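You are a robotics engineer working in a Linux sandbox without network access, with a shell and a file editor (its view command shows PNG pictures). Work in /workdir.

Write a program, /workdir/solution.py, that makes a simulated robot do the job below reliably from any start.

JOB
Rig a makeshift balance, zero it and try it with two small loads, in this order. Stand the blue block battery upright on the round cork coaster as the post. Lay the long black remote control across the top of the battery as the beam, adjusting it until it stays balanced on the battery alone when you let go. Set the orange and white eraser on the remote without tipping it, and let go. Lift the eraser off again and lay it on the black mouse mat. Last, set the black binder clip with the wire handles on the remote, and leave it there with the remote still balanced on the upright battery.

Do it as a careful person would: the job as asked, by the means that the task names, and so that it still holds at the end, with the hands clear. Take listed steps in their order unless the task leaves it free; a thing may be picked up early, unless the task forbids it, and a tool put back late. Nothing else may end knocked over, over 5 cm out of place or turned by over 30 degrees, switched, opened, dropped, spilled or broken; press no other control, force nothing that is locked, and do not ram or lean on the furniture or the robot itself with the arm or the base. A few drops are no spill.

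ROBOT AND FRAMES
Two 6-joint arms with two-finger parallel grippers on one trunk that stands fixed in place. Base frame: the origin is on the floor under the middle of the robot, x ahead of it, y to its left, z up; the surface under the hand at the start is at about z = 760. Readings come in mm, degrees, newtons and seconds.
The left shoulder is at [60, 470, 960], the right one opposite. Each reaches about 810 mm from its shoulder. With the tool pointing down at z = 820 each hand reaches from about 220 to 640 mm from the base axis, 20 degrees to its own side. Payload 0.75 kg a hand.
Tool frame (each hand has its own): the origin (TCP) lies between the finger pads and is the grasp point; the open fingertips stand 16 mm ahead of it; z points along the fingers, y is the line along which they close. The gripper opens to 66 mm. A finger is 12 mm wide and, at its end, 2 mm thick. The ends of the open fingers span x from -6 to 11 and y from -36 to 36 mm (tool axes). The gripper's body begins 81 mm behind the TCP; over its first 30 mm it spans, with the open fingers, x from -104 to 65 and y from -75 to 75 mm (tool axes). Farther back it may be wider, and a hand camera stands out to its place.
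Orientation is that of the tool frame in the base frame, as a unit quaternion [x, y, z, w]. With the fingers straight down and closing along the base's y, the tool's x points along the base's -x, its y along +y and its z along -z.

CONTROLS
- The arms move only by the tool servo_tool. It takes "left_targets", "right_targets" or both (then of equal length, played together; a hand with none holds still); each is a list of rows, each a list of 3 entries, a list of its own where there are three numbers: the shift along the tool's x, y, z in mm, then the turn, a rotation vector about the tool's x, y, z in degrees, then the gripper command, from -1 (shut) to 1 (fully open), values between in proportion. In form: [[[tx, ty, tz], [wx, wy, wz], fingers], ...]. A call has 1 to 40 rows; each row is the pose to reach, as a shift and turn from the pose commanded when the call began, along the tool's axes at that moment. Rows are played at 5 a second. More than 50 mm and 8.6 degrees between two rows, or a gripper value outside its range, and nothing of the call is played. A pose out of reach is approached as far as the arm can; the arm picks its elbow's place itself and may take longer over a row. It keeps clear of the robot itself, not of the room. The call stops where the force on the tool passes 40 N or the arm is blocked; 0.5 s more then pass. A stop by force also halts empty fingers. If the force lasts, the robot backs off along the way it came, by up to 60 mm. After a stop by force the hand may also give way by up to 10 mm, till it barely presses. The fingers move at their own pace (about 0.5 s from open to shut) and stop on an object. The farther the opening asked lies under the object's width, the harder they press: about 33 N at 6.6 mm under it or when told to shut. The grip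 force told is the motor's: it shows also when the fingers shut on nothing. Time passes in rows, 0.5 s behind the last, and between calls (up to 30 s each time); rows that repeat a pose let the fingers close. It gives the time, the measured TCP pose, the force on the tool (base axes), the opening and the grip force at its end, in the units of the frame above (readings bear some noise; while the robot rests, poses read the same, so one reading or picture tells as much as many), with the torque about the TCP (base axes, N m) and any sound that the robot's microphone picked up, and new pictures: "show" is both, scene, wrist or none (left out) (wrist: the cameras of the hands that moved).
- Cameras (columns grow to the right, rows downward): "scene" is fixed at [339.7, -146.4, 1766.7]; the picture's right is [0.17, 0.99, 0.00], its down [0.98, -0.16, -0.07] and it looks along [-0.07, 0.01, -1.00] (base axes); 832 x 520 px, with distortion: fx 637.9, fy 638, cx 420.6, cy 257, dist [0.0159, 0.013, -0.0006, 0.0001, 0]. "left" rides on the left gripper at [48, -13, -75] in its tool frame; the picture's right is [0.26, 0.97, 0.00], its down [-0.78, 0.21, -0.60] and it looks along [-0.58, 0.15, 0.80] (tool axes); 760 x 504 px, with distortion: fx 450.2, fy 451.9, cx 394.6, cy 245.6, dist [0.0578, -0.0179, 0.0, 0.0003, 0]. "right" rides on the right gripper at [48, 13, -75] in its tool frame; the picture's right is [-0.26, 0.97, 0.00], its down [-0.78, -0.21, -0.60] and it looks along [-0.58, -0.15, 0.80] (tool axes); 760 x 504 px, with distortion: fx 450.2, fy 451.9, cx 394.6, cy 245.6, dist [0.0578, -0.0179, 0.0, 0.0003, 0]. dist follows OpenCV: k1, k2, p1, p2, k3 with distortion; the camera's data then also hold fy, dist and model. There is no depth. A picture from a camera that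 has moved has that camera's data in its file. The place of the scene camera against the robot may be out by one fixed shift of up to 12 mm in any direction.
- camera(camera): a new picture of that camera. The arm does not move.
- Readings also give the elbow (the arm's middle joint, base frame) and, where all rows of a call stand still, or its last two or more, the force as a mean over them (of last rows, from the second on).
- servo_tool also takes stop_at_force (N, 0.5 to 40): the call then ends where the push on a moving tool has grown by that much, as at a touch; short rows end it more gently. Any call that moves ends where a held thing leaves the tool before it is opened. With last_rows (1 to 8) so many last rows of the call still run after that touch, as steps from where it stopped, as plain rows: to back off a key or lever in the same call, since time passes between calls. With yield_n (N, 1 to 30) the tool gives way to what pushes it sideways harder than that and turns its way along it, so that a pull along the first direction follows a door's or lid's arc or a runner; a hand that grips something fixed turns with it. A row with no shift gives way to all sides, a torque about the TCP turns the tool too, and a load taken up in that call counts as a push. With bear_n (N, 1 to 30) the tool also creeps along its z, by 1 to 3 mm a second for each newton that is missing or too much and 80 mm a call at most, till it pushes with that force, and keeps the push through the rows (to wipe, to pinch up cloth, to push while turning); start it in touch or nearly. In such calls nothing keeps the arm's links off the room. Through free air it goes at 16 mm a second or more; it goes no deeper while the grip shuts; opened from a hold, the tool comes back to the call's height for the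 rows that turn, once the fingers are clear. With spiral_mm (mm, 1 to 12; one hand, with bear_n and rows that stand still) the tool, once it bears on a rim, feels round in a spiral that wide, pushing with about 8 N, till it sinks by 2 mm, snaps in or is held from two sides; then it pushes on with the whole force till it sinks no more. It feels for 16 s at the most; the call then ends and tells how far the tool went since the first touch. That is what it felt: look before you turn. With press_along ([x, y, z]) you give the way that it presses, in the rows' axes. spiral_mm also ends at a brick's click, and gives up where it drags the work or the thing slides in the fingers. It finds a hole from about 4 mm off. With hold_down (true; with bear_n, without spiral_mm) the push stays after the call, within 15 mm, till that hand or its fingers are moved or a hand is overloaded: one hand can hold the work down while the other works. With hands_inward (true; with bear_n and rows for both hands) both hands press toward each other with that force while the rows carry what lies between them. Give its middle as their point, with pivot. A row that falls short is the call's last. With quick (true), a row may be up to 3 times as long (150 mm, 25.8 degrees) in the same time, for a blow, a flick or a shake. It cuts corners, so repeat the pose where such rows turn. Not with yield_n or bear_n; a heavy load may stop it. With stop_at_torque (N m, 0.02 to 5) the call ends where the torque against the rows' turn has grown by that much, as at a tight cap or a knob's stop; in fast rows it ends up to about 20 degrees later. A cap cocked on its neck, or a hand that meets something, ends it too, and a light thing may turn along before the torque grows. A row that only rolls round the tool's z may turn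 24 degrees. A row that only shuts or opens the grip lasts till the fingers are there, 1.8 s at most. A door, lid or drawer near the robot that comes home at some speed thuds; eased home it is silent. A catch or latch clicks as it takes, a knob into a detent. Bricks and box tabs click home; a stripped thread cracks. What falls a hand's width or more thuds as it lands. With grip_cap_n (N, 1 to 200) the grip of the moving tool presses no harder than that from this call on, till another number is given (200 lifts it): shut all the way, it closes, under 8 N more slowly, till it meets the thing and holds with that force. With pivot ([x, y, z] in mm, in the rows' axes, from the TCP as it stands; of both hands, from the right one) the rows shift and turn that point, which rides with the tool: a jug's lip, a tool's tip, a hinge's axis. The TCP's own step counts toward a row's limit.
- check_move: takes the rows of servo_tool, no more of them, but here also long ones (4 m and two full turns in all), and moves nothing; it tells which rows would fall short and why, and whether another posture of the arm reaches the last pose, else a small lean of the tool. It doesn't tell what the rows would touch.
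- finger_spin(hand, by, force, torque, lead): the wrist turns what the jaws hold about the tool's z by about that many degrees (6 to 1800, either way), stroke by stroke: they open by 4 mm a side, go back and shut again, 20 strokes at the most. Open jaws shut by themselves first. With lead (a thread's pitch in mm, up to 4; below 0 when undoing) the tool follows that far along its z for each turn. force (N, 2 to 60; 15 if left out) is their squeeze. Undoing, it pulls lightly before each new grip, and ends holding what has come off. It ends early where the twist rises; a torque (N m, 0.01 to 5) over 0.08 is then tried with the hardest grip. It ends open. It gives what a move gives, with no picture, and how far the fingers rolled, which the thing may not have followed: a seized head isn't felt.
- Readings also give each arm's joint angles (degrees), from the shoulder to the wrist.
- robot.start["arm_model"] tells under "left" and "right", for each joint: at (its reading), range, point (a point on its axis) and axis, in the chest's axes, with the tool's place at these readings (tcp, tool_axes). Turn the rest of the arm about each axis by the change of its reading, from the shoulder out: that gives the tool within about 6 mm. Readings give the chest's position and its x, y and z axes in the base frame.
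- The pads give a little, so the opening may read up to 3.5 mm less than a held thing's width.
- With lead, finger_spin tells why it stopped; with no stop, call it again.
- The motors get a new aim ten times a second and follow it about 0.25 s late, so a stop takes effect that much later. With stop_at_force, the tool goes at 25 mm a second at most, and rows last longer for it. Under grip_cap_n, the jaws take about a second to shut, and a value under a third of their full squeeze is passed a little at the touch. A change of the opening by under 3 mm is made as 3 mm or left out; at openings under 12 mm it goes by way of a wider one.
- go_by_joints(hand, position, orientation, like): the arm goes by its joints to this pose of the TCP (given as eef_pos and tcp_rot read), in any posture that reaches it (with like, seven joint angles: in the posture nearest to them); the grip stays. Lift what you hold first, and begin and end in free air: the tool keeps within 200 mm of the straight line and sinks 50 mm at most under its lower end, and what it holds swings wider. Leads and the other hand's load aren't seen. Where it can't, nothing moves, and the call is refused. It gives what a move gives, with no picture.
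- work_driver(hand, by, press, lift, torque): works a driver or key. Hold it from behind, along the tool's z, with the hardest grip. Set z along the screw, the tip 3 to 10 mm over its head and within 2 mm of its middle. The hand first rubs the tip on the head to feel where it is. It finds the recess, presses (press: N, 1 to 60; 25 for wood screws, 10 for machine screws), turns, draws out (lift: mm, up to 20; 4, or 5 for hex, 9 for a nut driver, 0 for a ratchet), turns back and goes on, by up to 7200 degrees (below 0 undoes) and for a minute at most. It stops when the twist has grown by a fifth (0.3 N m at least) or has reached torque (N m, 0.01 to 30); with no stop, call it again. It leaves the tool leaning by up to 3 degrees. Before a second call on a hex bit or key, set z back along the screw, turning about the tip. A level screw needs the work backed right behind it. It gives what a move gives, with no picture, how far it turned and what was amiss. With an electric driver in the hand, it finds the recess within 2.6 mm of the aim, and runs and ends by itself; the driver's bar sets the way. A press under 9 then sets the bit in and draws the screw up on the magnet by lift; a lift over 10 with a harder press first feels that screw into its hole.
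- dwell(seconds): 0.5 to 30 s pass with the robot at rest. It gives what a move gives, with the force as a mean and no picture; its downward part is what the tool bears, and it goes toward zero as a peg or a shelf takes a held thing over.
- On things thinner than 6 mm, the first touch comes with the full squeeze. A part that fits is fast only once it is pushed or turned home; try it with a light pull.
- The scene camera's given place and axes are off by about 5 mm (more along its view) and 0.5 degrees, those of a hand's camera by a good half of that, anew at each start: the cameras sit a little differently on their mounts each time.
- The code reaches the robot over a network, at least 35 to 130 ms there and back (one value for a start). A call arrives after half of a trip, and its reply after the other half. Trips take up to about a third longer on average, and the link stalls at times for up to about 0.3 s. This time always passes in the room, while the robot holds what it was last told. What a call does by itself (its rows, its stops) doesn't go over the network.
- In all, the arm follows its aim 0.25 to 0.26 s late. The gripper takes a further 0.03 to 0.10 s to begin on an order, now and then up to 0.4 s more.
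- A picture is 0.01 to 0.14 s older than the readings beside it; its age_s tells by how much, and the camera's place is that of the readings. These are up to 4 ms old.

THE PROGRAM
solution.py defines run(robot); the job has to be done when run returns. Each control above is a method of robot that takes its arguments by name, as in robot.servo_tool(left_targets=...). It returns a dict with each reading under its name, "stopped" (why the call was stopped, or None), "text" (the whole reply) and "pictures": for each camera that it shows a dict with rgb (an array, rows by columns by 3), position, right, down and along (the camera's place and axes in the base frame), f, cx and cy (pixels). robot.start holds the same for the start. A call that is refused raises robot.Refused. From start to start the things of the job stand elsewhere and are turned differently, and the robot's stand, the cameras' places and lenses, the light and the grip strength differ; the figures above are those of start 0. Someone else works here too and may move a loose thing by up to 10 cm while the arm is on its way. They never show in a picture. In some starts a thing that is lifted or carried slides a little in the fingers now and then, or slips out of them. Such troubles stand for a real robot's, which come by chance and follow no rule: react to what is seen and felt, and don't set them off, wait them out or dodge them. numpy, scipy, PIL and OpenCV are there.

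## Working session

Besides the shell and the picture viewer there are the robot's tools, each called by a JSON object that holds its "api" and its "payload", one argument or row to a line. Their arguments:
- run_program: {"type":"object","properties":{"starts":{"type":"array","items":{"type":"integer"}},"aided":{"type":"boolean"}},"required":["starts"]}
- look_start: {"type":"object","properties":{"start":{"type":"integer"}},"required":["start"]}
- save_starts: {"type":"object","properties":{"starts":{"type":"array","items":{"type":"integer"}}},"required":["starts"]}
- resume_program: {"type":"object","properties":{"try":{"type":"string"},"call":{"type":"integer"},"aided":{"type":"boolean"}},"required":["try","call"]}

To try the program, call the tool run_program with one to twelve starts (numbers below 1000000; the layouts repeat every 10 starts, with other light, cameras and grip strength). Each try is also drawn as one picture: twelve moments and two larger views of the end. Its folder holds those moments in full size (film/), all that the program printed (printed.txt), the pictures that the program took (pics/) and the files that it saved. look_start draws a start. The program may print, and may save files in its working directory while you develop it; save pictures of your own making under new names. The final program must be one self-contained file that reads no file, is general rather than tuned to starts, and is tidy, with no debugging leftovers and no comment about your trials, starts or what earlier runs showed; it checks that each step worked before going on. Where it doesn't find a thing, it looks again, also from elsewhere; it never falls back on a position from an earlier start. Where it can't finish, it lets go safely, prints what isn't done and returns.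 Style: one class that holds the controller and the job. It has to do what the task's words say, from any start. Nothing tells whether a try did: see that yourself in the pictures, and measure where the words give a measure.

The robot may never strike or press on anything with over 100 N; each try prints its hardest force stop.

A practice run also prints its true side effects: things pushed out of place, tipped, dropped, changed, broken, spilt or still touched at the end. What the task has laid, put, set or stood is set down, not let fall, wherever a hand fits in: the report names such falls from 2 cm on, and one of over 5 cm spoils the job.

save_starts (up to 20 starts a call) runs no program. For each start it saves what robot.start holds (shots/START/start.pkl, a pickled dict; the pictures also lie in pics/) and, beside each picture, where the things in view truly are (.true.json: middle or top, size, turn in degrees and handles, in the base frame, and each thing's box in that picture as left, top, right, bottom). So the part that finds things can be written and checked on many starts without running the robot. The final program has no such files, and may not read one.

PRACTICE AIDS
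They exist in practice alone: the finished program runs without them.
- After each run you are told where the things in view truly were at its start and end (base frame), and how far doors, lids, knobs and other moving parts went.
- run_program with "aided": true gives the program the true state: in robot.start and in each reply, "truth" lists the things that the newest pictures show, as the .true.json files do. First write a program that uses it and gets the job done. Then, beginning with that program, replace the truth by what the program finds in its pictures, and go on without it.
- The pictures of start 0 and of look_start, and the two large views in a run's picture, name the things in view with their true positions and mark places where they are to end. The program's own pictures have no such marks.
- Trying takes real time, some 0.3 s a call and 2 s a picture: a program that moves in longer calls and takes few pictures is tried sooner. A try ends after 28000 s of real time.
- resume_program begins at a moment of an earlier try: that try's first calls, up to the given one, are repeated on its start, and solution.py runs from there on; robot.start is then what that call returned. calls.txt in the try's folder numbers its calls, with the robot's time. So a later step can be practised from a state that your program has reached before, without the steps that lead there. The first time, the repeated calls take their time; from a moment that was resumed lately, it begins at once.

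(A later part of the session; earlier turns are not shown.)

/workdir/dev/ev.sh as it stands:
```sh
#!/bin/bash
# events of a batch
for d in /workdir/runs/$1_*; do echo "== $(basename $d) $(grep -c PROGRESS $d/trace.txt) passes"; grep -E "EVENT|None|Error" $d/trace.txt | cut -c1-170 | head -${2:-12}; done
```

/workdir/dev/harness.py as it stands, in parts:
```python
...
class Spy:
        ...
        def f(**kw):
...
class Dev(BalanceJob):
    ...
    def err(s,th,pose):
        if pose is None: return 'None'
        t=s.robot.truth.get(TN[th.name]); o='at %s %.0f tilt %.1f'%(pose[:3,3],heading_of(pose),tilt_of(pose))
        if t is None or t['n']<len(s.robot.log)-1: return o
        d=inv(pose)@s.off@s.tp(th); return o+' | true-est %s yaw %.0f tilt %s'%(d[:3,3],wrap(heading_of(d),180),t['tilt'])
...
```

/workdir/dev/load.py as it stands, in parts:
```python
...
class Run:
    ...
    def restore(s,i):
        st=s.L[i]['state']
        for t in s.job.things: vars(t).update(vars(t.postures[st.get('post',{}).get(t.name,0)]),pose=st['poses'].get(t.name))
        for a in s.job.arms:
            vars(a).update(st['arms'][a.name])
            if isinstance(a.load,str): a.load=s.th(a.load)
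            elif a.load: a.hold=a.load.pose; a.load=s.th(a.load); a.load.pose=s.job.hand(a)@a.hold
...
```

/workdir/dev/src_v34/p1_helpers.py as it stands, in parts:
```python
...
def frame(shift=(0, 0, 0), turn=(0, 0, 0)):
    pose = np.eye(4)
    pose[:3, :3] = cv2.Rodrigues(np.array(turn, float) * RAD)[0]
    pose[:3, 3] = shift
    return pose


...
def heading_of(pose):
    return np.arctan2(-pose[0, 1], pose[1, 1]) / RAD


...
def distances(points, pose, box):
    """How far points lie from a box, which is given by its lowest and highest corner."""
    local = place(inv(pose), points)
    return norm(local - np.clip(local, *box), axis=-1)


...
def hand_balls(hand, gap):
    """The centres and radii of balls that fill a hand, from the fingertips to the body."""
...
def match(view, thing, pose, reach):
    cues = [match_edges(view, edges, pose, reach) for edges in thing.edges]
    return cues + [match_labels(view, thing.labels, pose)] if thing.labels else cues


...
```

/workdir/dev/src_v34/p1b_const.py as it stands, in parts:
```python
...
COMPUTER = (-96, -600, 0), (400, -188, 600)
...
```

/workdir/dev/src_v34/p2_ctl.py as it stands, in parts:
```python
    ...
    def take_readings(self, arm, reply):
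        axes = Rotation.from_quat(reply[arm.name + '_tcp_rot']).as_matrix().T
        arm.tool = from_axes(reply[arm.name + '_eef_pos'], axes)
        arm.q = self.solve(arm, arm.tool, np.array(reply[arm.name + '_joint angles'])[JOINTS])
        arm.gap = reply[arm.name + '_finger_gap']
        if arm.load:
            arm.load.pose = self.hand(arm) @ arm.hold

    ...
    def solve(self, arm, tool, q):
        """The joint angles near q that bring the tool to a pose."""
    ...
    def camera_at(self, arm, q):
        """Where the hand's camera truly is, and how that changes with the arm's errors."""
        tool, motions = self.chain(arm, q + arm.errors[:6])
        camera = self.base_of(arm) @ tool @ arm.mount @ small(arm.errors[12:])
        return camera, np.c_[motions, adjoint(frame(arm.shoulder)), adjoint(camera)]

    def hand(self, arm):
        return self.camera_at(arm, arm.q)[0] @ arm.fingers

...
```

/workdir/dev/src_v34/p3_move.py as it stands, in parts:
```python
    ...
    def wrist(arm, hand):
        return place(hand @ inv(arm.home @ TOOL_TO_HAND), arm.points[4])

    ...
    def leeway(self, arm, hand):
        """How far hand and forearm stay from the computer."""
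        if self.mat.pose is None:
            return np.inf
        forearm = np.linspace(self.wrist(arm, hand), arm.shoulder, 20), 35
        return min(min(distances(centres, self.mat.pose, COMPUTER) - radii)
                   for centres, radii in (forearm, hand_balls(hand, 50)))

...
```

```bash
cd /workdir; dev/ev.sh 029 8; echo; grep -v "     tight" runs/029_start167/trace.txt | sed -n '/PROGRESS 5/,$p' | cut -c1-170; cat > dev/t_161.py <<'E'
exec(open('/workdir/dev/load.py').read())
R=Run('029_start161'); j=R.job
print(R.L[0]['left_eef_pos'],R.L[0]['right_eef_pos'],R.L[0]['right_tcp_rot'],R.L[0]['right_joint angles'],R.L[0]['right_elbow'])
for i in range(1,9):
    d=R.L[i]; kw=d.get('kw',{}); rows=kw.get('right_targets') or kw.get('left_targets')
    print(i,d['call'],list(kw),rows and len(rows),d.get('clock'),d.get('right_eef_pos'),d.get('right_contact_force'),d.get('right_joint angles'),d.get('stopped'))
E
python3 dev/t_161.py
```

```text
== 029_start161 8 passes
EVENT 4 12s STOP stopped in row 11 (right hand): the force on the tool passed its limit at 40 N (the readings are from after th
== 029_start162 7 passes
== 029_start163 7 passes
EVENT 68 163s refit battery [ 1.8 -0.6 -3.0 -0.1  3.8  0.3]
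EVENT 68 163s SLID battery [ 0.0 -0.0 -1.0] tilt 2>2 yaw -91.0>-91.0 at [410.0, -178.0, 803.0]
EVENT 70 172s SLID battery [-1.0  2.0 -0.0] tilt -2>4 yaw -91.0>-56.0 at [428.0, -60.0, 812.0]
== 029_start164 8 passes
EVENT 261 539s MOVED binder clip [  4.0 -71.0   0.0] tilt 0>0 yaw 0.0>0.0 at [334.0, -181.0, 771.0]
262   539   measure right binder clip 0.00 None
EVENT 294 639s SLID binder clip [-1.0  5.0  1.0] tilt 0>4 yaw 0.0>125.0 at [420.0, -17.0, 859.0]
== 029_start165 7 passes
EVENT 163 359s refit eraser [ 2.7 -0.4 -1.4 -0.1 -1.1 -0.5]
== 029_start166 7 passes
== 029_start167 8 passes
EVENT 286 571s MOVED remote control [ 2.0 -0.0  0.0] tilt 0>19 yaw 43.0>41.0 at [481.0, -9.0, 826.0]
EVENT 286 571s MOVED binder clip [-2.0 -4.0  4.0] tilt 3>15 yaw -47.0>-48.0 at [487.0, -4.0, 845.0]
EVENT 287 574s MOVED remote control [ 0.0  0.0  0.0] tilt 19>0 yaw 41.0>42.0 at [481.0, -9.0, 826.0]
EVENT 287 574s MOVED binder clip [-66.0 -59.0 -80.0] tilt 15>166 yaw -48.0>-45.0 at [421.0, -64.0, 765.0]
294   595   spot right binder clip 0.45/0.31 None
296   609   spot right binder clip 0.43/0.31 None
EVENT 315 669s SLID binder clip [ 0.0  1.0  0.0] tilt 166>161 yaw -45.0>-49.0 at [475.0, -15.0, 852.0]
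== 029_start168 8 passes
EVENT 245 551s MOVED binder clip [ 36.0 -74.0   0.0] tilt 0>0 yaw 0.0>-1.0 at [415.0, -184.0, 771.0]
246   551   measure right binder clip 0.00 None
== 029_start169 8 passes
EVENT 116 266s MOVED remote control [ 17.0  25.0   0.0] tilt 0>0 yaw -10.0>-10.0 at [347.0, 146.0, 769.0]
117   266   measure left remote control 0.36 None
== 029_start172 7 passes
== 029_start173 7 passes
EVENT 209 458s refit eraser [ 1.3 -0.3 -4.5 -0.1 -0.8 -0.8]

233   494 PROGRESS 5
236   502   spot right binder clip 0.88 at [ 382.7 -126.0  763.1] 90 tilt 0.0 | true-est [ 0.2  0.7 -0.6] yaw -0 tilt 0
236   502 plan binder clip 0.00 cost 54 lean 24 heading 90>42 strain 45 0
236   502 plan binder clip 0.00 cost 54 lean 24 heading 90>42 strain 45 0
240   514   measure right binder clip 0.83 at [ 382.8 -126.9  763.3] 90 tilt 0.0 | true-est [ 1.1  0.8 -0.8] yaw -0 tilt 0
244   521   measure right binder clip 0.73 at [ 382.7 -127.2  763.7] 90 tilt 0.1 | true-est [ 1.4  0.7 -1.2] yaw -0 tilt 0
247   526   load binder clip gap 31.50 loose 0.73 at [ 382.3 -127.5  779.4] 90 tilt 0.6 | true-est [ 1.7  0.3 -0.9] yaw -0 tilt 0
250   539   load binder clip gap 31.50 loose 0.61 at [481.8 -13.2 853.4] 42 tilt 4.3 | true-est [ 1.4  1.1 -4.8] yaw -0 tilt 7
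250   539   measure right remote control 0.68 at [481.8 -12.6 817.5] 132 tilt 0.0 | true-est [ 1.4 -1.5 -0.0] yaw 0 tilt 0
284   569 touch 31 steps [ 0.5 -0.6  4.4] > [ 1.3 -0.3 -3.0]
285   569   load binder clip gap 31.50 loose 0.55 at [481.1 -13.6 831.6] 43 tilt 4.6 | true-est [ 1.0  1.4  1.0] yaw -0 tilt 3
285   569   measure right remote control 0.75 at [481.6 -13.2 817.5] 131 tilt 0.0 | true-est [ 2.4 -1.3 -1.1] yaw -1 tilt 1
EVENT 286 571s MOVED remote control [ 2.0 -0.0  0.0] tilt 0>19 yaw 43.0>41.0 at [481.0, -9.0, 826.0]
EVENT 286 571s MOVED binder clip [-2.0 -4.0  4.0] tilt 3>15 yaw -47.0>-48.0 at [487.0, -4.0, 845.0]
EVENT 287 574s MOVED remote control [ 0.0  0.0  0.0] tilt 19>0 yaw 41.0>42.0 at [481.0, -9.0, 826.0]
EVENT 287 574s MOVED binder clip [-66.0 -59.0 -80.0] tilt 15>166 yaw -48.0>-45.0 at [421.0, -64.0, 765.0]
290   580   spot right remote control 0.79/0.82 at [486.1 -10.6 817.3] 131 tilt 0.0 | true-est [ 1.3  1.6  0.2] yaw 0 tilt 0
292   588   spot right eraser 0.88/0.42 at [ 473.3 -137.9  762.4] 1 tilt 0.0 | true-est [-0.4  0.3  0.6] yaw -1 tilt 0
294   595   spot right binder clip 0.45/0.31 None
296   609   spot right binder clip 0.43/0.31 None
300   635   spot right binder clip 0.88 at [434.7 -55.9 763.3] -135 tilt 0.0 | true-est [29.4 -1.3 -6.8] yaw -0 tilt 166
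300   635 PROGRESS 5
302   640   spot right binder clip 0.84 at [434.7 -55.6 763.4] -135 tilt 0.0 | true-est [29.7 -1.1 -6.9] yaw -0 tilt 166
302   640 plan binder clip 0.00 cost 3 lean 18 heading 45>41 strain 0 0
302   640 plan binder clip 0.00 cost 3 lean 18 heading 45>41 strain 0 0
306   649   measure right binder clip 0.80 at [434.3 -55.9 763.8] -135 tilt 0.0 | true-est [29.2 -1.0 -7.3] yaw 0 tilt 166
310   655   measure right binder clip 0.80 at [434.0 -56.6 764.2] -135 tilt 0.1 | true-est [28.5 -1.2 -7.7] yaw 0 tilt 166
313   661   load binder clip gap 31.50 loose 0.86 at [433.6 -56.7 777.8] -136 tilt 0.4 | true-est [28.1 -1.3 -7.5] yaw -1 tilt 166
EVENT 315 669s SLID binder clip [ 0.0  1.0  0.0] tilt 166>161 yaw -45.0>-49.0 at [475.0, -15.0, 852.0]
316   669   load binder clip gap 31.50 loose 0.93 at [488.5  -8.5 852.0] -139 tilt 4.5 | true-est [28.8 -1.0 -6.2] yaw -1 tilt 161
316   669   measure right remote control 0.64 at [484.6 -12.1 817.5] 131 tilt 0.1 | true-est [ 1.5 -0.5 -0.0] yaw 0 tilt 0
334   687 touch 14 steps [ 1.4  0.4  4.2] > [ 1.0 -0.3 -0.1]
335   687   load binder clip gap 31.50 loose 0.67 at [487.5 -10.0 834.5] -139 tilt 4.3 | true-est [28.5 -1.3 -5.9] yaw 0 tilt 162
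335   687   measure right remote control 0.72 at [484.2 -12.4 817.9] 132 tilt 0.1 | true-est [ 1.5 -1.0 -0.4] yaw -0 tilt 1
340   698   spot right remote control 0.73/0.78 at [485.7 -11.3 817.7] 131 tilt 0.1 | true-est [ 1.0  0.2 -0.2] yaw 0 tilt 0
342   708   spot right eraser 0.88/0.41 at [ 473.3 -137.8  762.3] 1 tilt 0.0 | true-est [-0.4  0.3  0.7] yaw -1 tilt 0
344   714   spot right binder clip 0.92 at [487.7  -9.5 834.3] -139 tilt 2.0 | true-est [28.6 -0.9 -7.1] yaw 0 tilt 163
344   714 PROGRESS 6
344   714 clear hands
[283.7, 60.3, 1084.9] [374.1, -185.6, 1013.3] [-0.002, 1.0, 0.0, -0.002] [42.1, 13.0, 0.0, 81.9, 0.1, 85.3, 41.8] [153.0, -386.0, 1239.1]
1 servo_tool ['left_targets'] 5 1.6 [374.3, -185.3, 1013.1] [6.0, 6.4, 4.7] [42.1, 13.0, 0.0, 82.0, 0.1, 85.1, 41.8] None
2 servo_tool ['left_targets'] 24 7.2 [373.9, -185.2, 1012.5] [4.0, 4.6, 2.2] [42.2, 13.0, 0.0, 82.1, 0.1, 85.0, 41.8] None
3 servo_tool ['right_targets'] 5 8.8 [373.9, -185.2, 1012.5] [1.3, 0.4, 0.9] [42.2, 13.0, 0.0, 82.1, 0.1, 85.0, 41.8] None
4 servo_tool ['right_targets'] 25 11.6 [307.7, -206.1, 1007.4] [-9.6, -7.9, -5.0] [46.7, -0.4, 0.0, 100.6, 0.3, 77.1, 18.2] stopped in row 11 (right hand): the force on the tool passed its limit at 40 N (the readings are from after the stop); the commanded pose is now the measured one
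5 servo_tool ['left_targets'] 5 13.3 [309.2, -206.1, 1008.0] [-8.8, -5.2, -3.7] [46.5, -0.2, 0.0, 100.4, 0.3, 77.2, 18.3] None
6 servo_tool ['right_targets'] 5 14.9 [309.5, -206.1, 1008.2] [-9.5, -7.5, -4.8] [46.5, -0.2, 0.0, 100.3, 0.3, 77.3, 18.3] None
7 servo_tool ['right_targets'] 17 19.0 [170.1, -289.4, 977.7] [1.3, -0.8, 3.4] [58.9, -26.7, 0.0, 131.6, -0.3, 74.2, -10.0] None
8 servo_tool ['left_targets'] 5 20.6 [170.2, -289.5, 977.5] [1.1, -1.3, 3.1] [59.0, -26.7, 0.0, 131.6, -0.4, 74.1, -9.9] None
```

```bash
cd /workdir; cat > dev/t_touch.py <<'E'
exec(open('/workdir/dev/load.py').read())
rows=[]
for d in sorted(glob.glob('/workdir/runs/02[5-9]_*')):
    if '028' in d: continue
    R=Run(os.path.basename(d)); j=R.job
    for l in R.trace.splitlines():
        m=re.match(r' *(\d+) +\d+ touch (\d+) steps \[(.*?)\] > \[(.*?)\]',l)
        if not m: continue
        e,n=int(m.group(1)),int(m.group(2)); name=list(R.L[e]['kw'])[0].split('_')[0]
        ex=[];z=[]
        for i in range(e-n+2,e+1):
            R.restore(i); a=j.left if name=='left' else j.right
            ex.append((a.aim-a.q-a.lead[1])[1]); z.append(j.hand(a)[2,3])
        rows.append((ex[-1],R.name,e,name,a.load and a.load.name,n,m.group(3).split()[2],m.group(4).split()[2],np.array(ex),np.array(z)))
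ex=np.array([r[0] for r in rows]); print(len(ex),np.percentile(ex,[0,5,25,50,75,95,100]))
rows.sort(key=lambda r:-r[0])
for r in rows[:10]: print('%.2f'%r[0],*r[1:8])
np.set_printoptions(precision=1)
for r in rows[:3]+rows[60:62]: print(r[1],r[4],'\n ex',r[8],'\n z ',r[9]-r[9][0])
E
python3 dev/t_touch.py; python3 -c "
import cv2,numpy as np
a=cv2.imread('runs/029_start161/pics/000_scene.png'); import glob; f=sorted(glob.glob('runs/029_start161/pics/*scene.png')); b=cv2.imread(f[-1]); print(f)
g=lambda x:(255*(x/255.)**.6).astype(np.uint8)
cv2.imwrite('pics/x.png',np.vstack([g(a),g(b)]))"
```

```text
178 [-0.10  0.06  0.27  0.43  0.58  0.74  1.75]
1.75 029_start167 284 right binder clip 31 4.4 -3.0
1.02 026_start154 92 right battery 16 4.1 0.8
1.02 029_start162 125 left None 12 2.6 0.4
0.95 026_start155 280 right binder clip 22 4.3 -1.8
0.89 029_start166 126 left None 12 2.1 -1.2
0.79 026_start155 122 left None 12 2.2 -0.6
0.77 025_start146 119 left None 12 2.5 -1.5
0.76 025_start141 111 left None 11 2.3 -1.6
0.75 029_start173 184 right eraser 14 3.4 -0.1
0.74 029_start173 117 left None 11 1.9 -0.7
029_start167 binder clip 
 ex [-0.2 -0.1 -0.0  0.0  0.1  0.2  0.2  0.2  0.3  0.3  0.4  0.5  0.5  0.7  0.6  0.7  0.7  0.9  1.0  1.1  1.2  1.2  1.2  1.3  1.4  1.4  1.4  1.5  1.7  1.7] 
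 z  [ 0.0 -0.1 -0.2 -0.1 -0.2 -0.4 -0.7 -2.3 -2.3 -2.4 -2.5 -2.5 -2.6 -2.6 -2.6 -2.7 -2.7 -3.2 -3.4 -3.5 -4.4 -5.2 -5.7 -5.8 -6.9 -7.3 -7.4 -7.6 -7.8 -7.7]
026_start154 battery 
 ex [-0.1  0.0  0.0  0.1  0.2  0.3  0.4  0.4  0.5  0.6  0.6  0.7  0.8  0.9  1.0] 
 z  [ 0.0 -0.0 -0.1 -0.2 -0.4 -1.2 -1.7 -1.7 -2.8 -3.0 -3.6 -3.7 -3.7 -3.9 -3.9]
029_start162 None 
 ex [-0.1  0.0  0.2  0.3  0.2  0.3  0.4  0.6  0.7  0.9  1.0] 
 z  [ 0.0 -0.6 -0.7 -0.8 -1.8 -2.0 -2.6 -2.6 -2.7 -2.8 -2.7]
025_start140 binder clip 
 ex [-0.1  0.0  0.1  0.2  0.2  0.3  0.3  0.4  0.5  0.5  0.5] 
 z  [ 0.0 -0.1 -1.2 -1.4 -1.6 -1.8 -3.0 -3.0 -3.0 -3.1 -3.5]
029_start165 eraser 
 ex [-0.1 -0.1 -0.0 -0.1 -0.1 -0.1  0.0  0.1  0.2  0.3  0.4  0.5] 
 z  [ 0.0  0.0 -0.1 -2.0 -3.0 -3.5 -3.6 -4.3 -4.3 -4.5 -4.5 -4.5]
['runs/029_start161/pics/000_scene.png', 'runs/029_start161/pics/013_scene.png']
```

View /workdir/pics/x.png

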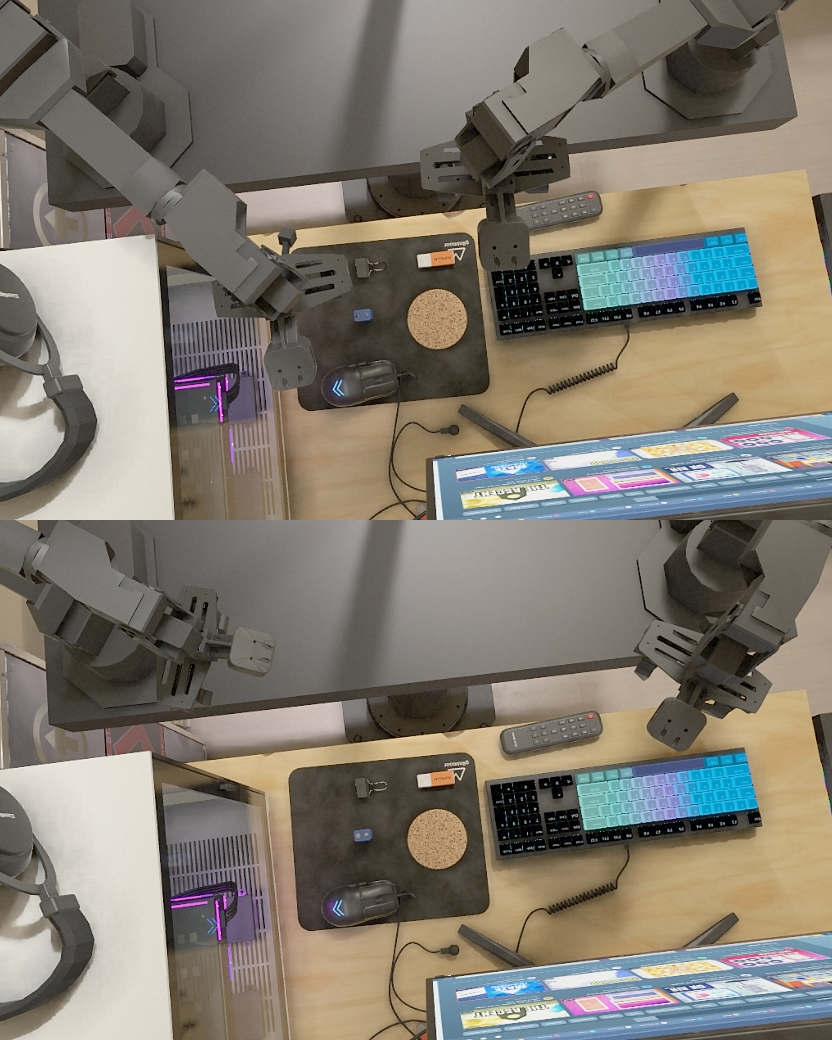

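```bash
cd /workdir; cat > dev/t_161.py <<'E'
exec(open('/workdir/dev/load.py').read())
R=Run('029_start161'); j=R.job; R.restore(R.after[0]); mat=j.mat.pose; err=j.right.errors; print(mat[:3,3],heading_of(mat),err[:6])
R.restore(4); a=j.right; a.errors=err
def parts(h):
    fa=np.linspace(j.wrist(a,h),a.shoulder,20); c,r=hand_balls(h,66)
    return 'forearm %.0f hand %.0f'%(min(distances(fa,mat,COMPUTER))-35,min(distances(c,mat,COMPUTER)-r))
for k,r in enumerate(R.L[4]['kw']['right_targets'][:16]):
    tool=a.command@frame(r[0],r[1]); h=j.camera_at(a,j.solve(a,tool,a.q))[0]@a.fingers; print(k+1,h[:3,3].round(),round(heading_of(h)),parts(h))
j.take_readings(a,R.L[4]); h=j.hand(a); print('stop',h[:3,3],heading_of(h),parts(h))
# least leeway on all logged right-arm rows after calibration
for d in sorted(glob.glob('/workdir/runs/029_*'))[:12]:
    if not os.path.exists(d+'/log.pkl'): continue
    R=Run(os.path.basename(d)); j=R.job; a=j.right; R.restore(R.after[0]); mat=j.mat.pose; err=a.errors; out=[]
    for i,e in enumerate(R.L):
        rows=e.get('kw',{}).get('right_targets')
        if not rows or len(rows)<10: continue
        R.restore(i); a.errors=err; j.mat.pose=mat; q=a.q; m=[]
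        for r in rows[::2]:
            q=j.solve(a,a.command@frame(r[0],r[1]),q); h=j.camera_at(a,q)[0]@a.fingers; m.append(j.leeway(a,h))
        out.append((round(min(m)),i))
    print(R.name,R.L[0]['right_eef_pos'],sorted(out)[:5])
E
python3 dev/t_161.py
```

```text
[420.39 -89.55 760.00] -1.2567999652511677 [ 0.01  0.24 -0.81  0.12  0.83 -4.59]
1 [ 366.00 -185.00 1008.00] 5 forearm -5 hand 10
2 [ 365.00 -186.00 1009.00] 5 forearm -5 hand 9
3 [ 361.00 -188.00 1009.00] 7 forearm -4 hand 6
4 [ 356.00 -191.00 1008.00] 9 forearm -3 hand 3
5 [ 348.00 -195.00 1006.00] 11 forearm 0 hand -3
6 [ 339.00 -200.00 1004.00] 14 forearm 1 hand -9
7 [ 328.00 -206.00 1002.00] 18 forearm 5 hand -15
8 [ 315.00 -213.00  999.00] 23 forearm 7 hand -13
9 [ 302.00 -221.00  996.00] 27 forearm 12 hand -10
10 [ 287.00 -229.00  993.00] 32 forearm 17 hand -15
11 [ 272.00 -237.00  990.00] 37 forearm 22 hand -18
12 [ 257.00 -246.00  987.00] 43 forearm 31 hand -11
13 [ 242.00 -254.00  983.00] 48 forearm 43 hand 2
14 [ 228.00 -262.00  980.00] 53 forearm 56 hand 15
15 [ 214.00 -269.00  978.00] 57 forearm 69 hand 27
16 [ 202.00 -276.00  975.00] 62 forearm 81 hand 39
stop [ 302.26 -208.14  994.48] 33.012133299146164 forearm 19 hand -9
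029_start161 [374.1, -185.6, 1013.3] [(-18, 4), (-9, 7), (13, 256), (13, 257), (13, 259)]
029_start162 [348.3, -231.5, 1081.4] [(19, 31), (20, 33), (21, 252), (22, 245), (22, 251)]
029_start163 [259.3, -241.5, 1092.2] [(18, 230), (19, 232), (19, 278), (21, 29), (21, 31)]
029_start164 [264.2, -118.7, 1069.9] [(10, 266), (11, 260), (11, 261), (12, 264), (16, 26)]
029_start165 [368.0, -195.4, 1021.5] [(-5, 4), (1, 232), (1, 233), (2, 235), (13, 241)]
029_start166 [289.8, -203.0, 1082.1] [(-1, 4), (9, 248), (9, 249), (10, 251), (13, 30)]
029_start167 [315.8, -159.6, 1042.4] [(0, 238), (0, 239), (1, 241), (13, 248), (14, 246)]
029_start168 [378.6, -178.2, 994.3] [(1, 244), (1, 250), (2, 245), (2, 248), (8, 4)]
029_start169 [384.9, -226.8, 1035.7] [(16, 4), (17, 32), (18, 34), (18, 332), (19, 288)]
029_start172 [350.9, -227.3, 1016.1] [(20, 33), (21, 35), (22, 254), (22, 255), (23, 248)]
029_start173 [346.9, -232.6, 1006.6] [(7, 4), (17, 231), (18, 233), (18, 269), (19, 54)]
```

```bash
cd /workdir; ls; ls src dev; wc -l src/*.py; cat src/p1b_const.py
```

```text
__pycache__
dev
pics
runs
shots
solution.py
src
start0
dev:
base.py
base2.py
base3.py
clipgeo.py
crops.py
e1.py
e2.py
e3.py
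e4.py
e5.py
e6.py
e7.py
e8.py
e9.py
errfit.py
ev.sh
fing.py
gt.py
harness.py
idplot.py
idstat.py
idstat2.py
kin.py
lag.py
lay.py
load.py
maxim.py
mk.sh
mkres.py
mkresume.py
mont.py
noise.py
off.py
ortho.py
shapefit.py
src_v1
src_v2
src_v31
src_v32
src_v33
src_v34
t1.py
t_150.py
t_153.py
t_161.py
t_b.py
t_b2.py
t_bow.py
t_broad.py
t_chk.py
t_clip.py
t_close.py
t_comp.py
t_confirm.py
t_down.py
t_down2.py
t_drift.py
t_drift2.py
t_er.py
t_er2.py
t_er3.py
t_f.py
t_fall.py
t_false.py
t_fast.py
t_find.py
t_fing.py
t_fing2.py
t_guess.py
t_hold.py
t_jit.py
t_lean.py
t_margin.py
t_moved.py
t_norm.py
t_off.py
t_piv.py
t_plan.py
t_plan2.py
t_plan2m.py
t_post.py
t_raise.py
t_rem.py
t_rest.py
t_s.py
t_scene.py
t_spot.py
t_survey.py
t_touch.py
t_true.py
t_v.py
t_wr.py
t_x.py
t_y.py
t_z.py
vis0.py

src:
p1_helpers.py
p1b_const.py
p2_ctl.py
p3_move.py
p4_job.py
  447 src/p1_helpers.py
   61 src/p1b_const.py
  183 src/p2_ctl.py
  196 src/p3_move.py
  418 src/p4_job.py
 1305 total


# ---------------------------------------------------------------- the robot and the room

JOINTS = [0, 1, 3, 4, 5, 6]  # the other joint is always at zero
TOOL_TO_HAND = frame((4, 0, 14), (0, 180, 0))
EASY_STRETCH, FULL_STRETCH, ARM_LENGTH = 560, 592, 606  # from the shoulder to the wrist

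# Friction holds each joint anywhere within a band round its aim: the band's middle and half
# width, how much of a miss corrects its leading edge, and how much of that the other edge.
BAND_MIDDLE = np.array([0, -0.6, 0.1, 0, -0.25, 0])
BAND_HALF = np.array([0.08, 1.1, 0.25, 0.06, 0.2, 0.04])
BAND_LEARNING = np.array([0.5, 0.8, 0.5, 0.4, 0.4, 0.4])
BAND_SHARING = np.array([1, 0.4, 0.8, 1, 0.9, 1])

# How far the calibration may go: for an arm (joint zeros, base, camera mount),
# for the mat and the coaster, and for one picture's camera.
ARM_SPREAD = np.r_[1.5, 1.5, 1.5, 3, 3, 3, 2, 2, 5, 0.3, 0.3, 0.3, 3, 3, 3, 0.3, 0.3, 0.3]
MARK_SPREAD = np.r_[20, 20, 1e-3, 1e-3, 1e-3, 2]
VIEW_SPREAD = np.r_[0.4, 0.4, 0.4, 0.1, 0.1, 0.1]

DESK = 760
DESK_MIDDLE = np.array([420, 0, DESK])
CRUISE, HOVER = DESK + 125, 18
REST = {'left': facing((270, 310, 990), -35), 'right': facing((165, -295, 960), 70)}

# What else stands on the desk, as boxes in the mat's frame.
COMPUTER = (-96, -600, 0), (400, -188, 600)
KEYBOARD = (-77, 173, 0), (60, 620, 35)
MOUSE = (67, -120, 0), (131, 6, 44)
CABLES = (145, -188, 0), (400, 400, 10)
CLUTTER = KEYBOARD, MOUSE, CABLES
LANE = (-128, 113, HOVER)  # the way past the keyboard's corner

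# The views of the coaster from which an arm is calibrated: swing, lean, distance, shift toward the mat.
SURVEY = [(0, 0, 200, 30), (35, 10, 170, 40), (10, 25, 190, 10), (-25, 15, 170, 30),
          (-10, 0, 130, 20), (20, 5, 130, 40), (0, 30, 230, 40)]

# A clip's handles reach past the remote's edge, so it is set down a little back and nose first.
CLIP_SEAT = frame((-2.5, 0, -0.3), (0, 4.5, 0))

STEPS = ['look the desk over', 'stand the battery on the coaster', 'balance the remote on the battery',
         'set the eraser on the remote', 'lay the eraser on the mouse mat', 'set the binder clip on the remote']
TRIES, SETBACKS_IN_A_ROW = 30, 7


class BalanceJob:
    """Drives both arms, reads the cameras and does the job.

    A step that goes wrong raises RuntimeError. The hands are then cleared, and the job goes on
    from the first step whose result no longer shows.
    """

    def __init__(self, robot):
        self.robot = robot
        self.arms = self.left, self.right = [self.new_arm(name, robot.start) for name in ('left', 'right')]
        self.things = [Record(**vars(postures[0]), postures=postures, pose=None, support=None, origin=None)
                       for postures in POSTURES]
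        self.mat, self.coaster, self.battery, self.remote, self.eraser, self.clip = self.things
        self.survey_views = []
        self.calibrated = self.eraser_tried = False
```

```bash
cd /workdir; cat src/p3_move.py
```

```text
    # ------------------------------------------------------------ choosing poses

    @staticmethod
    def outward(arm, position):
        away = position - arm.shoulder
        return np.arctan2(away[1], away[0]) / RAD

    @staticmethod
    def wrist(arm, hand):
        return place(hand @ inv(arm.home @ TOOL_TO_HAND), arm.points[4])

    def stretch(self, arm, hand):
        return norm(self.wrist(arm, hand) - arm.shoulder)

    def bend(self, arm, hand):
        """The angle between forearm and fingers: in all, and downward."""
        wrist, stretch = self.wrist(arm, hand), self.stretch(arm, hand)
        rise = np.arcsin((wrist - arm.shoulder)[2] / stretch) - np.arccos(min(stretch / ARM_LENGTH, 1))
        along, _, up = hand[:3, 2] @ facing(wrist, self.outward(arm, wrist), rise / RAD)[:3, :3]
        return np.arccos(-along) / RAD, np.arcsin(up) / RAD

    def obstacles(self, load):
        """The poses and boxes of all that stands on the desk, but for this thing."""
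        return ([(self.mat.pose, box) for box in (KEYBOARD, MOUSE)]
                + [(thing.pose, thing.box) for thing in self.things[2:] if thing is not load])

    def leeway(self, arm, hand):
        """How far hand and forearm stay from the computer."""
        if self.mat.pose is None:
            return np.inf
        forearm = np.linspace(self.wrist(arm, hand), arm.shoulder, 20), 35
        return min(min(distances(centres, self.mat.pose, COMPUTER) - radii)
                   for centres, radii in (forearm, hand_balls(hand, 50)))

    def strain(self, arm, hand, load=None):
        """Zero for an easy pose of the hand. It grows with a long reach, an awkward wrist and things in the way."""
        balls = centres, radii = hand_balls(hand, load.size[1] + 14 if load else 66)
        bend, downward = self.bend(arm, hand)
        margins = [EASY_STRETCH - self.stretch(arm, hand), 2 * (bend - 20), 2 * (115 - bend), 2 * downward,
                   (45 - abs(wrap(heading_of(hand) - self.outward(arm, hand[:3, 3])))) / 4,
                   self.leeway(arm, hand) - 20, 3 * (min((centres[:, 2] - radii)[4:]) - DESK - 15)]
        margins += [3 * clearance(balls, pose, box) for pose, box in self.obstacles(load)]
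        return (np.minimum(margins, 0) ** 2).sum()

    def vantage(self, arm, point, heading, lean, distance):
        """An easy pose of the hand, near this heading and lean, from which a point shows between the fingertips."""
        back = frame(distance * unit(inv(arm.fingers)[:3, 3]))
        choices = [(facing(point, heading + swing, other) @ back, abs(swing) + abs(other - lean))
                   for swing, other in product(range(-60, 61, 15), range(0, 46, 5))]
        return min(choices, key=lambda choice: self.strain(arm, choice[0]) + choice[1])[0]

    def plan(self, arm, thing, targets):
        """The easiest way to take a thing to one of the targets: its cost, the hand's pose on it, and the target."""
        choices = []
        offsets = range(-45, 46, 15) if thing is self.remote else [0]
        for offset, turn, lean in product(offsets, (0, 180), range(-45, 46, 3)):
            grip = facing((offset, 0, thing.grip), turn, lean)
            cost = 250 * bool(offset) + 3 * abs(offset) + abs(lean - 15) + self.strain(arm, thing.pose @ grip, thing)
            choices += [(cost + self.strain(arm, target @ grip, thing), grip, target) for target in targets]
        return min(choices, key=lambda choice: choice[0])

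    # ------------------------------------------------------------ motion

    def play(self, arm, aims, **options):
        """Plays joint aims as rows of the tool. Gives whether all were within reach."""
        for first in range(0, len(aims), 40):
            part = aims[first:first + 40]
            poses = [self.chain(arm, aim)[0] for aim in part]
            changes = [numbers(inv(arm.command) @ pose).tolist() for pose in poses]
            rows = [[change[:3], change[3:], arm.opening / 33 - 1] for change in changes]
            reply = self.robot.servo_tool(**{arm.name + '_targets': rows}, **options)
            for each in self.arms:
                self.take_readings(each, reply)
            if reply['stopped'] or 'out of reach' in reply['text']:
                arm.command, arm.aim = arm.tool, arm.q
                if reply['stopped']:
                    raise RuntimeError(reply['stopped'])
                return False
            arm.command, arm.aim = poses[-1], part[-1]
        return True

    def way_to(self, arm, goal, pace):
        """The hand's poses on the way to a goal.

        It turns by way of facing outward. It goes straight, or in a bow if the computer is too near.
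        """
        start, outward = self.hand(arm), self.outward(arm, goal[:3, 3])
        shift = (goal - start)[:3, 3]
        swing = wrap(heading_of(goal) - outward) - wrap(heading_of(start) - outward)
        turn = numbers(inv(start) @ frame(turn=(0, 0, -swing)) @ goal)[3:]
        needed = min(self.leeway(arm, start), self.leeway(arm, goal), 20) - 5
        for bow in range(0, 121, 20):
            count = int(1.6 * max(norm(shift) + 3 * bow, 4 * (abs(swing) + norm(turn))) / pace) + 1
            way = [frame(start[:3, 3] + shift * part + (0, bow * np.sin(np.pi * part), 0), (0, 0, swing * part))
                   @ frame(-start[:3, 3]) @ start @ frame(turn=turn * part)
                   for part in (1 - np.cos(np.linspace(0, np.pi, count + 1)[1:])) / 2]
            if min(self.leeway(arm, hand) for hand in way) > needed:
                return way
        raise RuntimeError(f'the computer is in the way of the {arm.name} hand')

    def move(self, arm, goal, pace):
        """Goes directly to a pose of the hand.

        While a joint moves, its aim leads by the edge of its friction band. At the end the aim
        returns to the band's middle, and the miss teaches where that edge lies.
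        """
        path = [arm.q]
        for hand in self.way_to(arm, goal, pace):
            path.append(self.joints_for(arm, hand, path[-1]))
        path = np.array(path)
        if self.stretch(arm, goal) > FULL_STRETCH or (np.clip(path[-1], *arm.limits) != path[-1]).any():
            raise RuntimeError(f'the {arm.name} arm cannot reach that pose')
        moving, rising = np.ptp(path, axis=0) > 0.03, np.diff(path, axis=0) > 0
        leads = np.where(moving, np.where(rising, arm.lead[1], arm.lead[-1]), arm.aim - arm.q)
        middle = (arm.lead[1] + arm.lead[-1]) / 2
        aims = [arm.q + middle + 0.8 * (leads[0] - middle), *(path[1:] + leads)]
        reached = self.play(arm, aims + [aims[-1]] * 2 + [path[-1] + np.where(moving, middle, leads[-1])])
        if norm(self.miss(arm, goal)) > 30:
            raise RuntimeError(f'the {arm.name} arm fell short')
        short = (path[-1] - arm.q) * moving * reached * BAND_LEARNING
        for side in (-1, 1):
            lead = arm.lead[side] + short * np.where(rising[-1] == (side > 0), 1, BAND_SHARING)
            arm.lead[side] = np.clip(lead, BAND_MIDDLE - BAND_HALF - 1, BAND_MIDDLE + BAND_HALF + 1)

    def follow_drift(self, arm):
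        """Rows are relative, so the command drifts. In free air that shows as a shift of the bands."""
        shift = (arm.lead[1] + arm.lead[-1]) / 2 - BAND_MIDDLE
        drift = shift - np.clip(shift, -0.6, 0.6)
        arm.lead = {side: lead - drift for side, lead in arm.lead.items()}
        arm.aim = arm.aim - drift
        arm.command = self.chain(arm, arm.aim)[0]

    def carrying_height(self, arm, goal):
        """The least height at which the hand and its load clear all that lies on the way to a pose."""
        heights, lattice = [self.hand(arm)[2, 3], goal[2, 3]], place(arm.hold, filling(arm.load.box, 8))
        for hand, (pose, box) in product(self.way_to(arm, goal, 25), self.obstacles(arm.load)):
            centres, radii = hand_balls(hand, arm.gap)
            centres, radii = np.vstack([centres, place(hand, lattice)]), np.pad(radii, (0, len(lattice)))
            over = distances(centres * (1, 1, 0), facing((*pose[:2, 3], 0), heading_of(pose)), box) < radii + 12
            top = place(pose, filling(box, 2))[:, 2].max()
            heights.extend(top + 14 + hand[2, 3] - (centres[:, 2] - radii)[over])
        return max(heights)

    def travel(self, arm, goal):
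        """Goes to a pose of the hand: up first and down last, and over all things."""
        start, pace = self.hand(arm), 10 if arm.load else 22
        if norm((goal - start)[:2, 3]) > 25 or norm(numbers(inv(start) @ goal)[3:]) > 30:
            height = self.carrying_height(arm, goal) if arm.load else CRUISE
            if start[2, 3] < height - 5:
                self.move(arm, raised(start, height - start[2, 3]), pace)
            if goal[2, 3] < height - 5:
                self.move(arm, raised(goal, height - goal[2, 3]), pace)
            self.follow_drift(arm)
        self.move(arm, goal, pace)

    def rest(self, arm):
        arm.opening = 66
        if norm((self.hand(arm) - REST[arm.name])[:3, 3]) > 20:
            self.travel(arm, REST[arm.name])

    def miss(self, arm, goal):
        """How far the hand is from a pose: ahead, sideways and upward."""
        return (self.hand(arm) - goal)[:3, 3] @ facing((0, 0, 0), heading_of(goal))[:3, :3]

    def settle(self, arm, goal, tolerance):
        """Corrects the hand's pose until it is within the tolerance."""
        for _ in range(15):
            if norm(numbers(inv(goal) @ self.hand(arm))[3:]) < 0.7 and (abs(self.miss(arm, goal)) < tolerance).all():
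                return
            self.move(arm, goal, 6)
            if norm(self.miss(arm, goal)) > 10:
                raise RuntimeError(f'something holds the {arm.name} hand up')

    def set_fingers(self, arm, opening, **options):
        arm.opening = opening
        self.play(arm, [arm.aim] * 7, **options)

    def shoulder_way(self, arm):
        """How the fingertips shift for each degree that the shoulder lets the arm down."""
        motion = self.chain(arm, arm.q)[1][:, 1]
        return motion[:3] + np.cross(motion[3:] * RAD, self.hand(arm)[:3, 3])

    def lower_to_touch(self, arm, goal):
        """Lets the shoulder down by a millimetre at a time until hand or load touch, then eases off."""
        shoulder = np.eye(6)[1]
        aim = arm.aim + shoulder * (arm.q + arm.lead[1] - 0.25 - arm.aim)
        heights = [self.miss(arm, goal)[2]]
        while heights[-1] > -8:
            aim = aim - shoulder / self.shoulder_way(arm)[2]
            self.play(arm, [aim])
            heights.append(self.miss(arm, goal)[2])
            patience = 5 if heights[-1] < 1.2 else 11
            if len(heights) >= patience and heights[-patience] - heights[-1] < 0.7:
                break
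        self.play(arm, [aim - 0.9 * shoulder] * 2)
```

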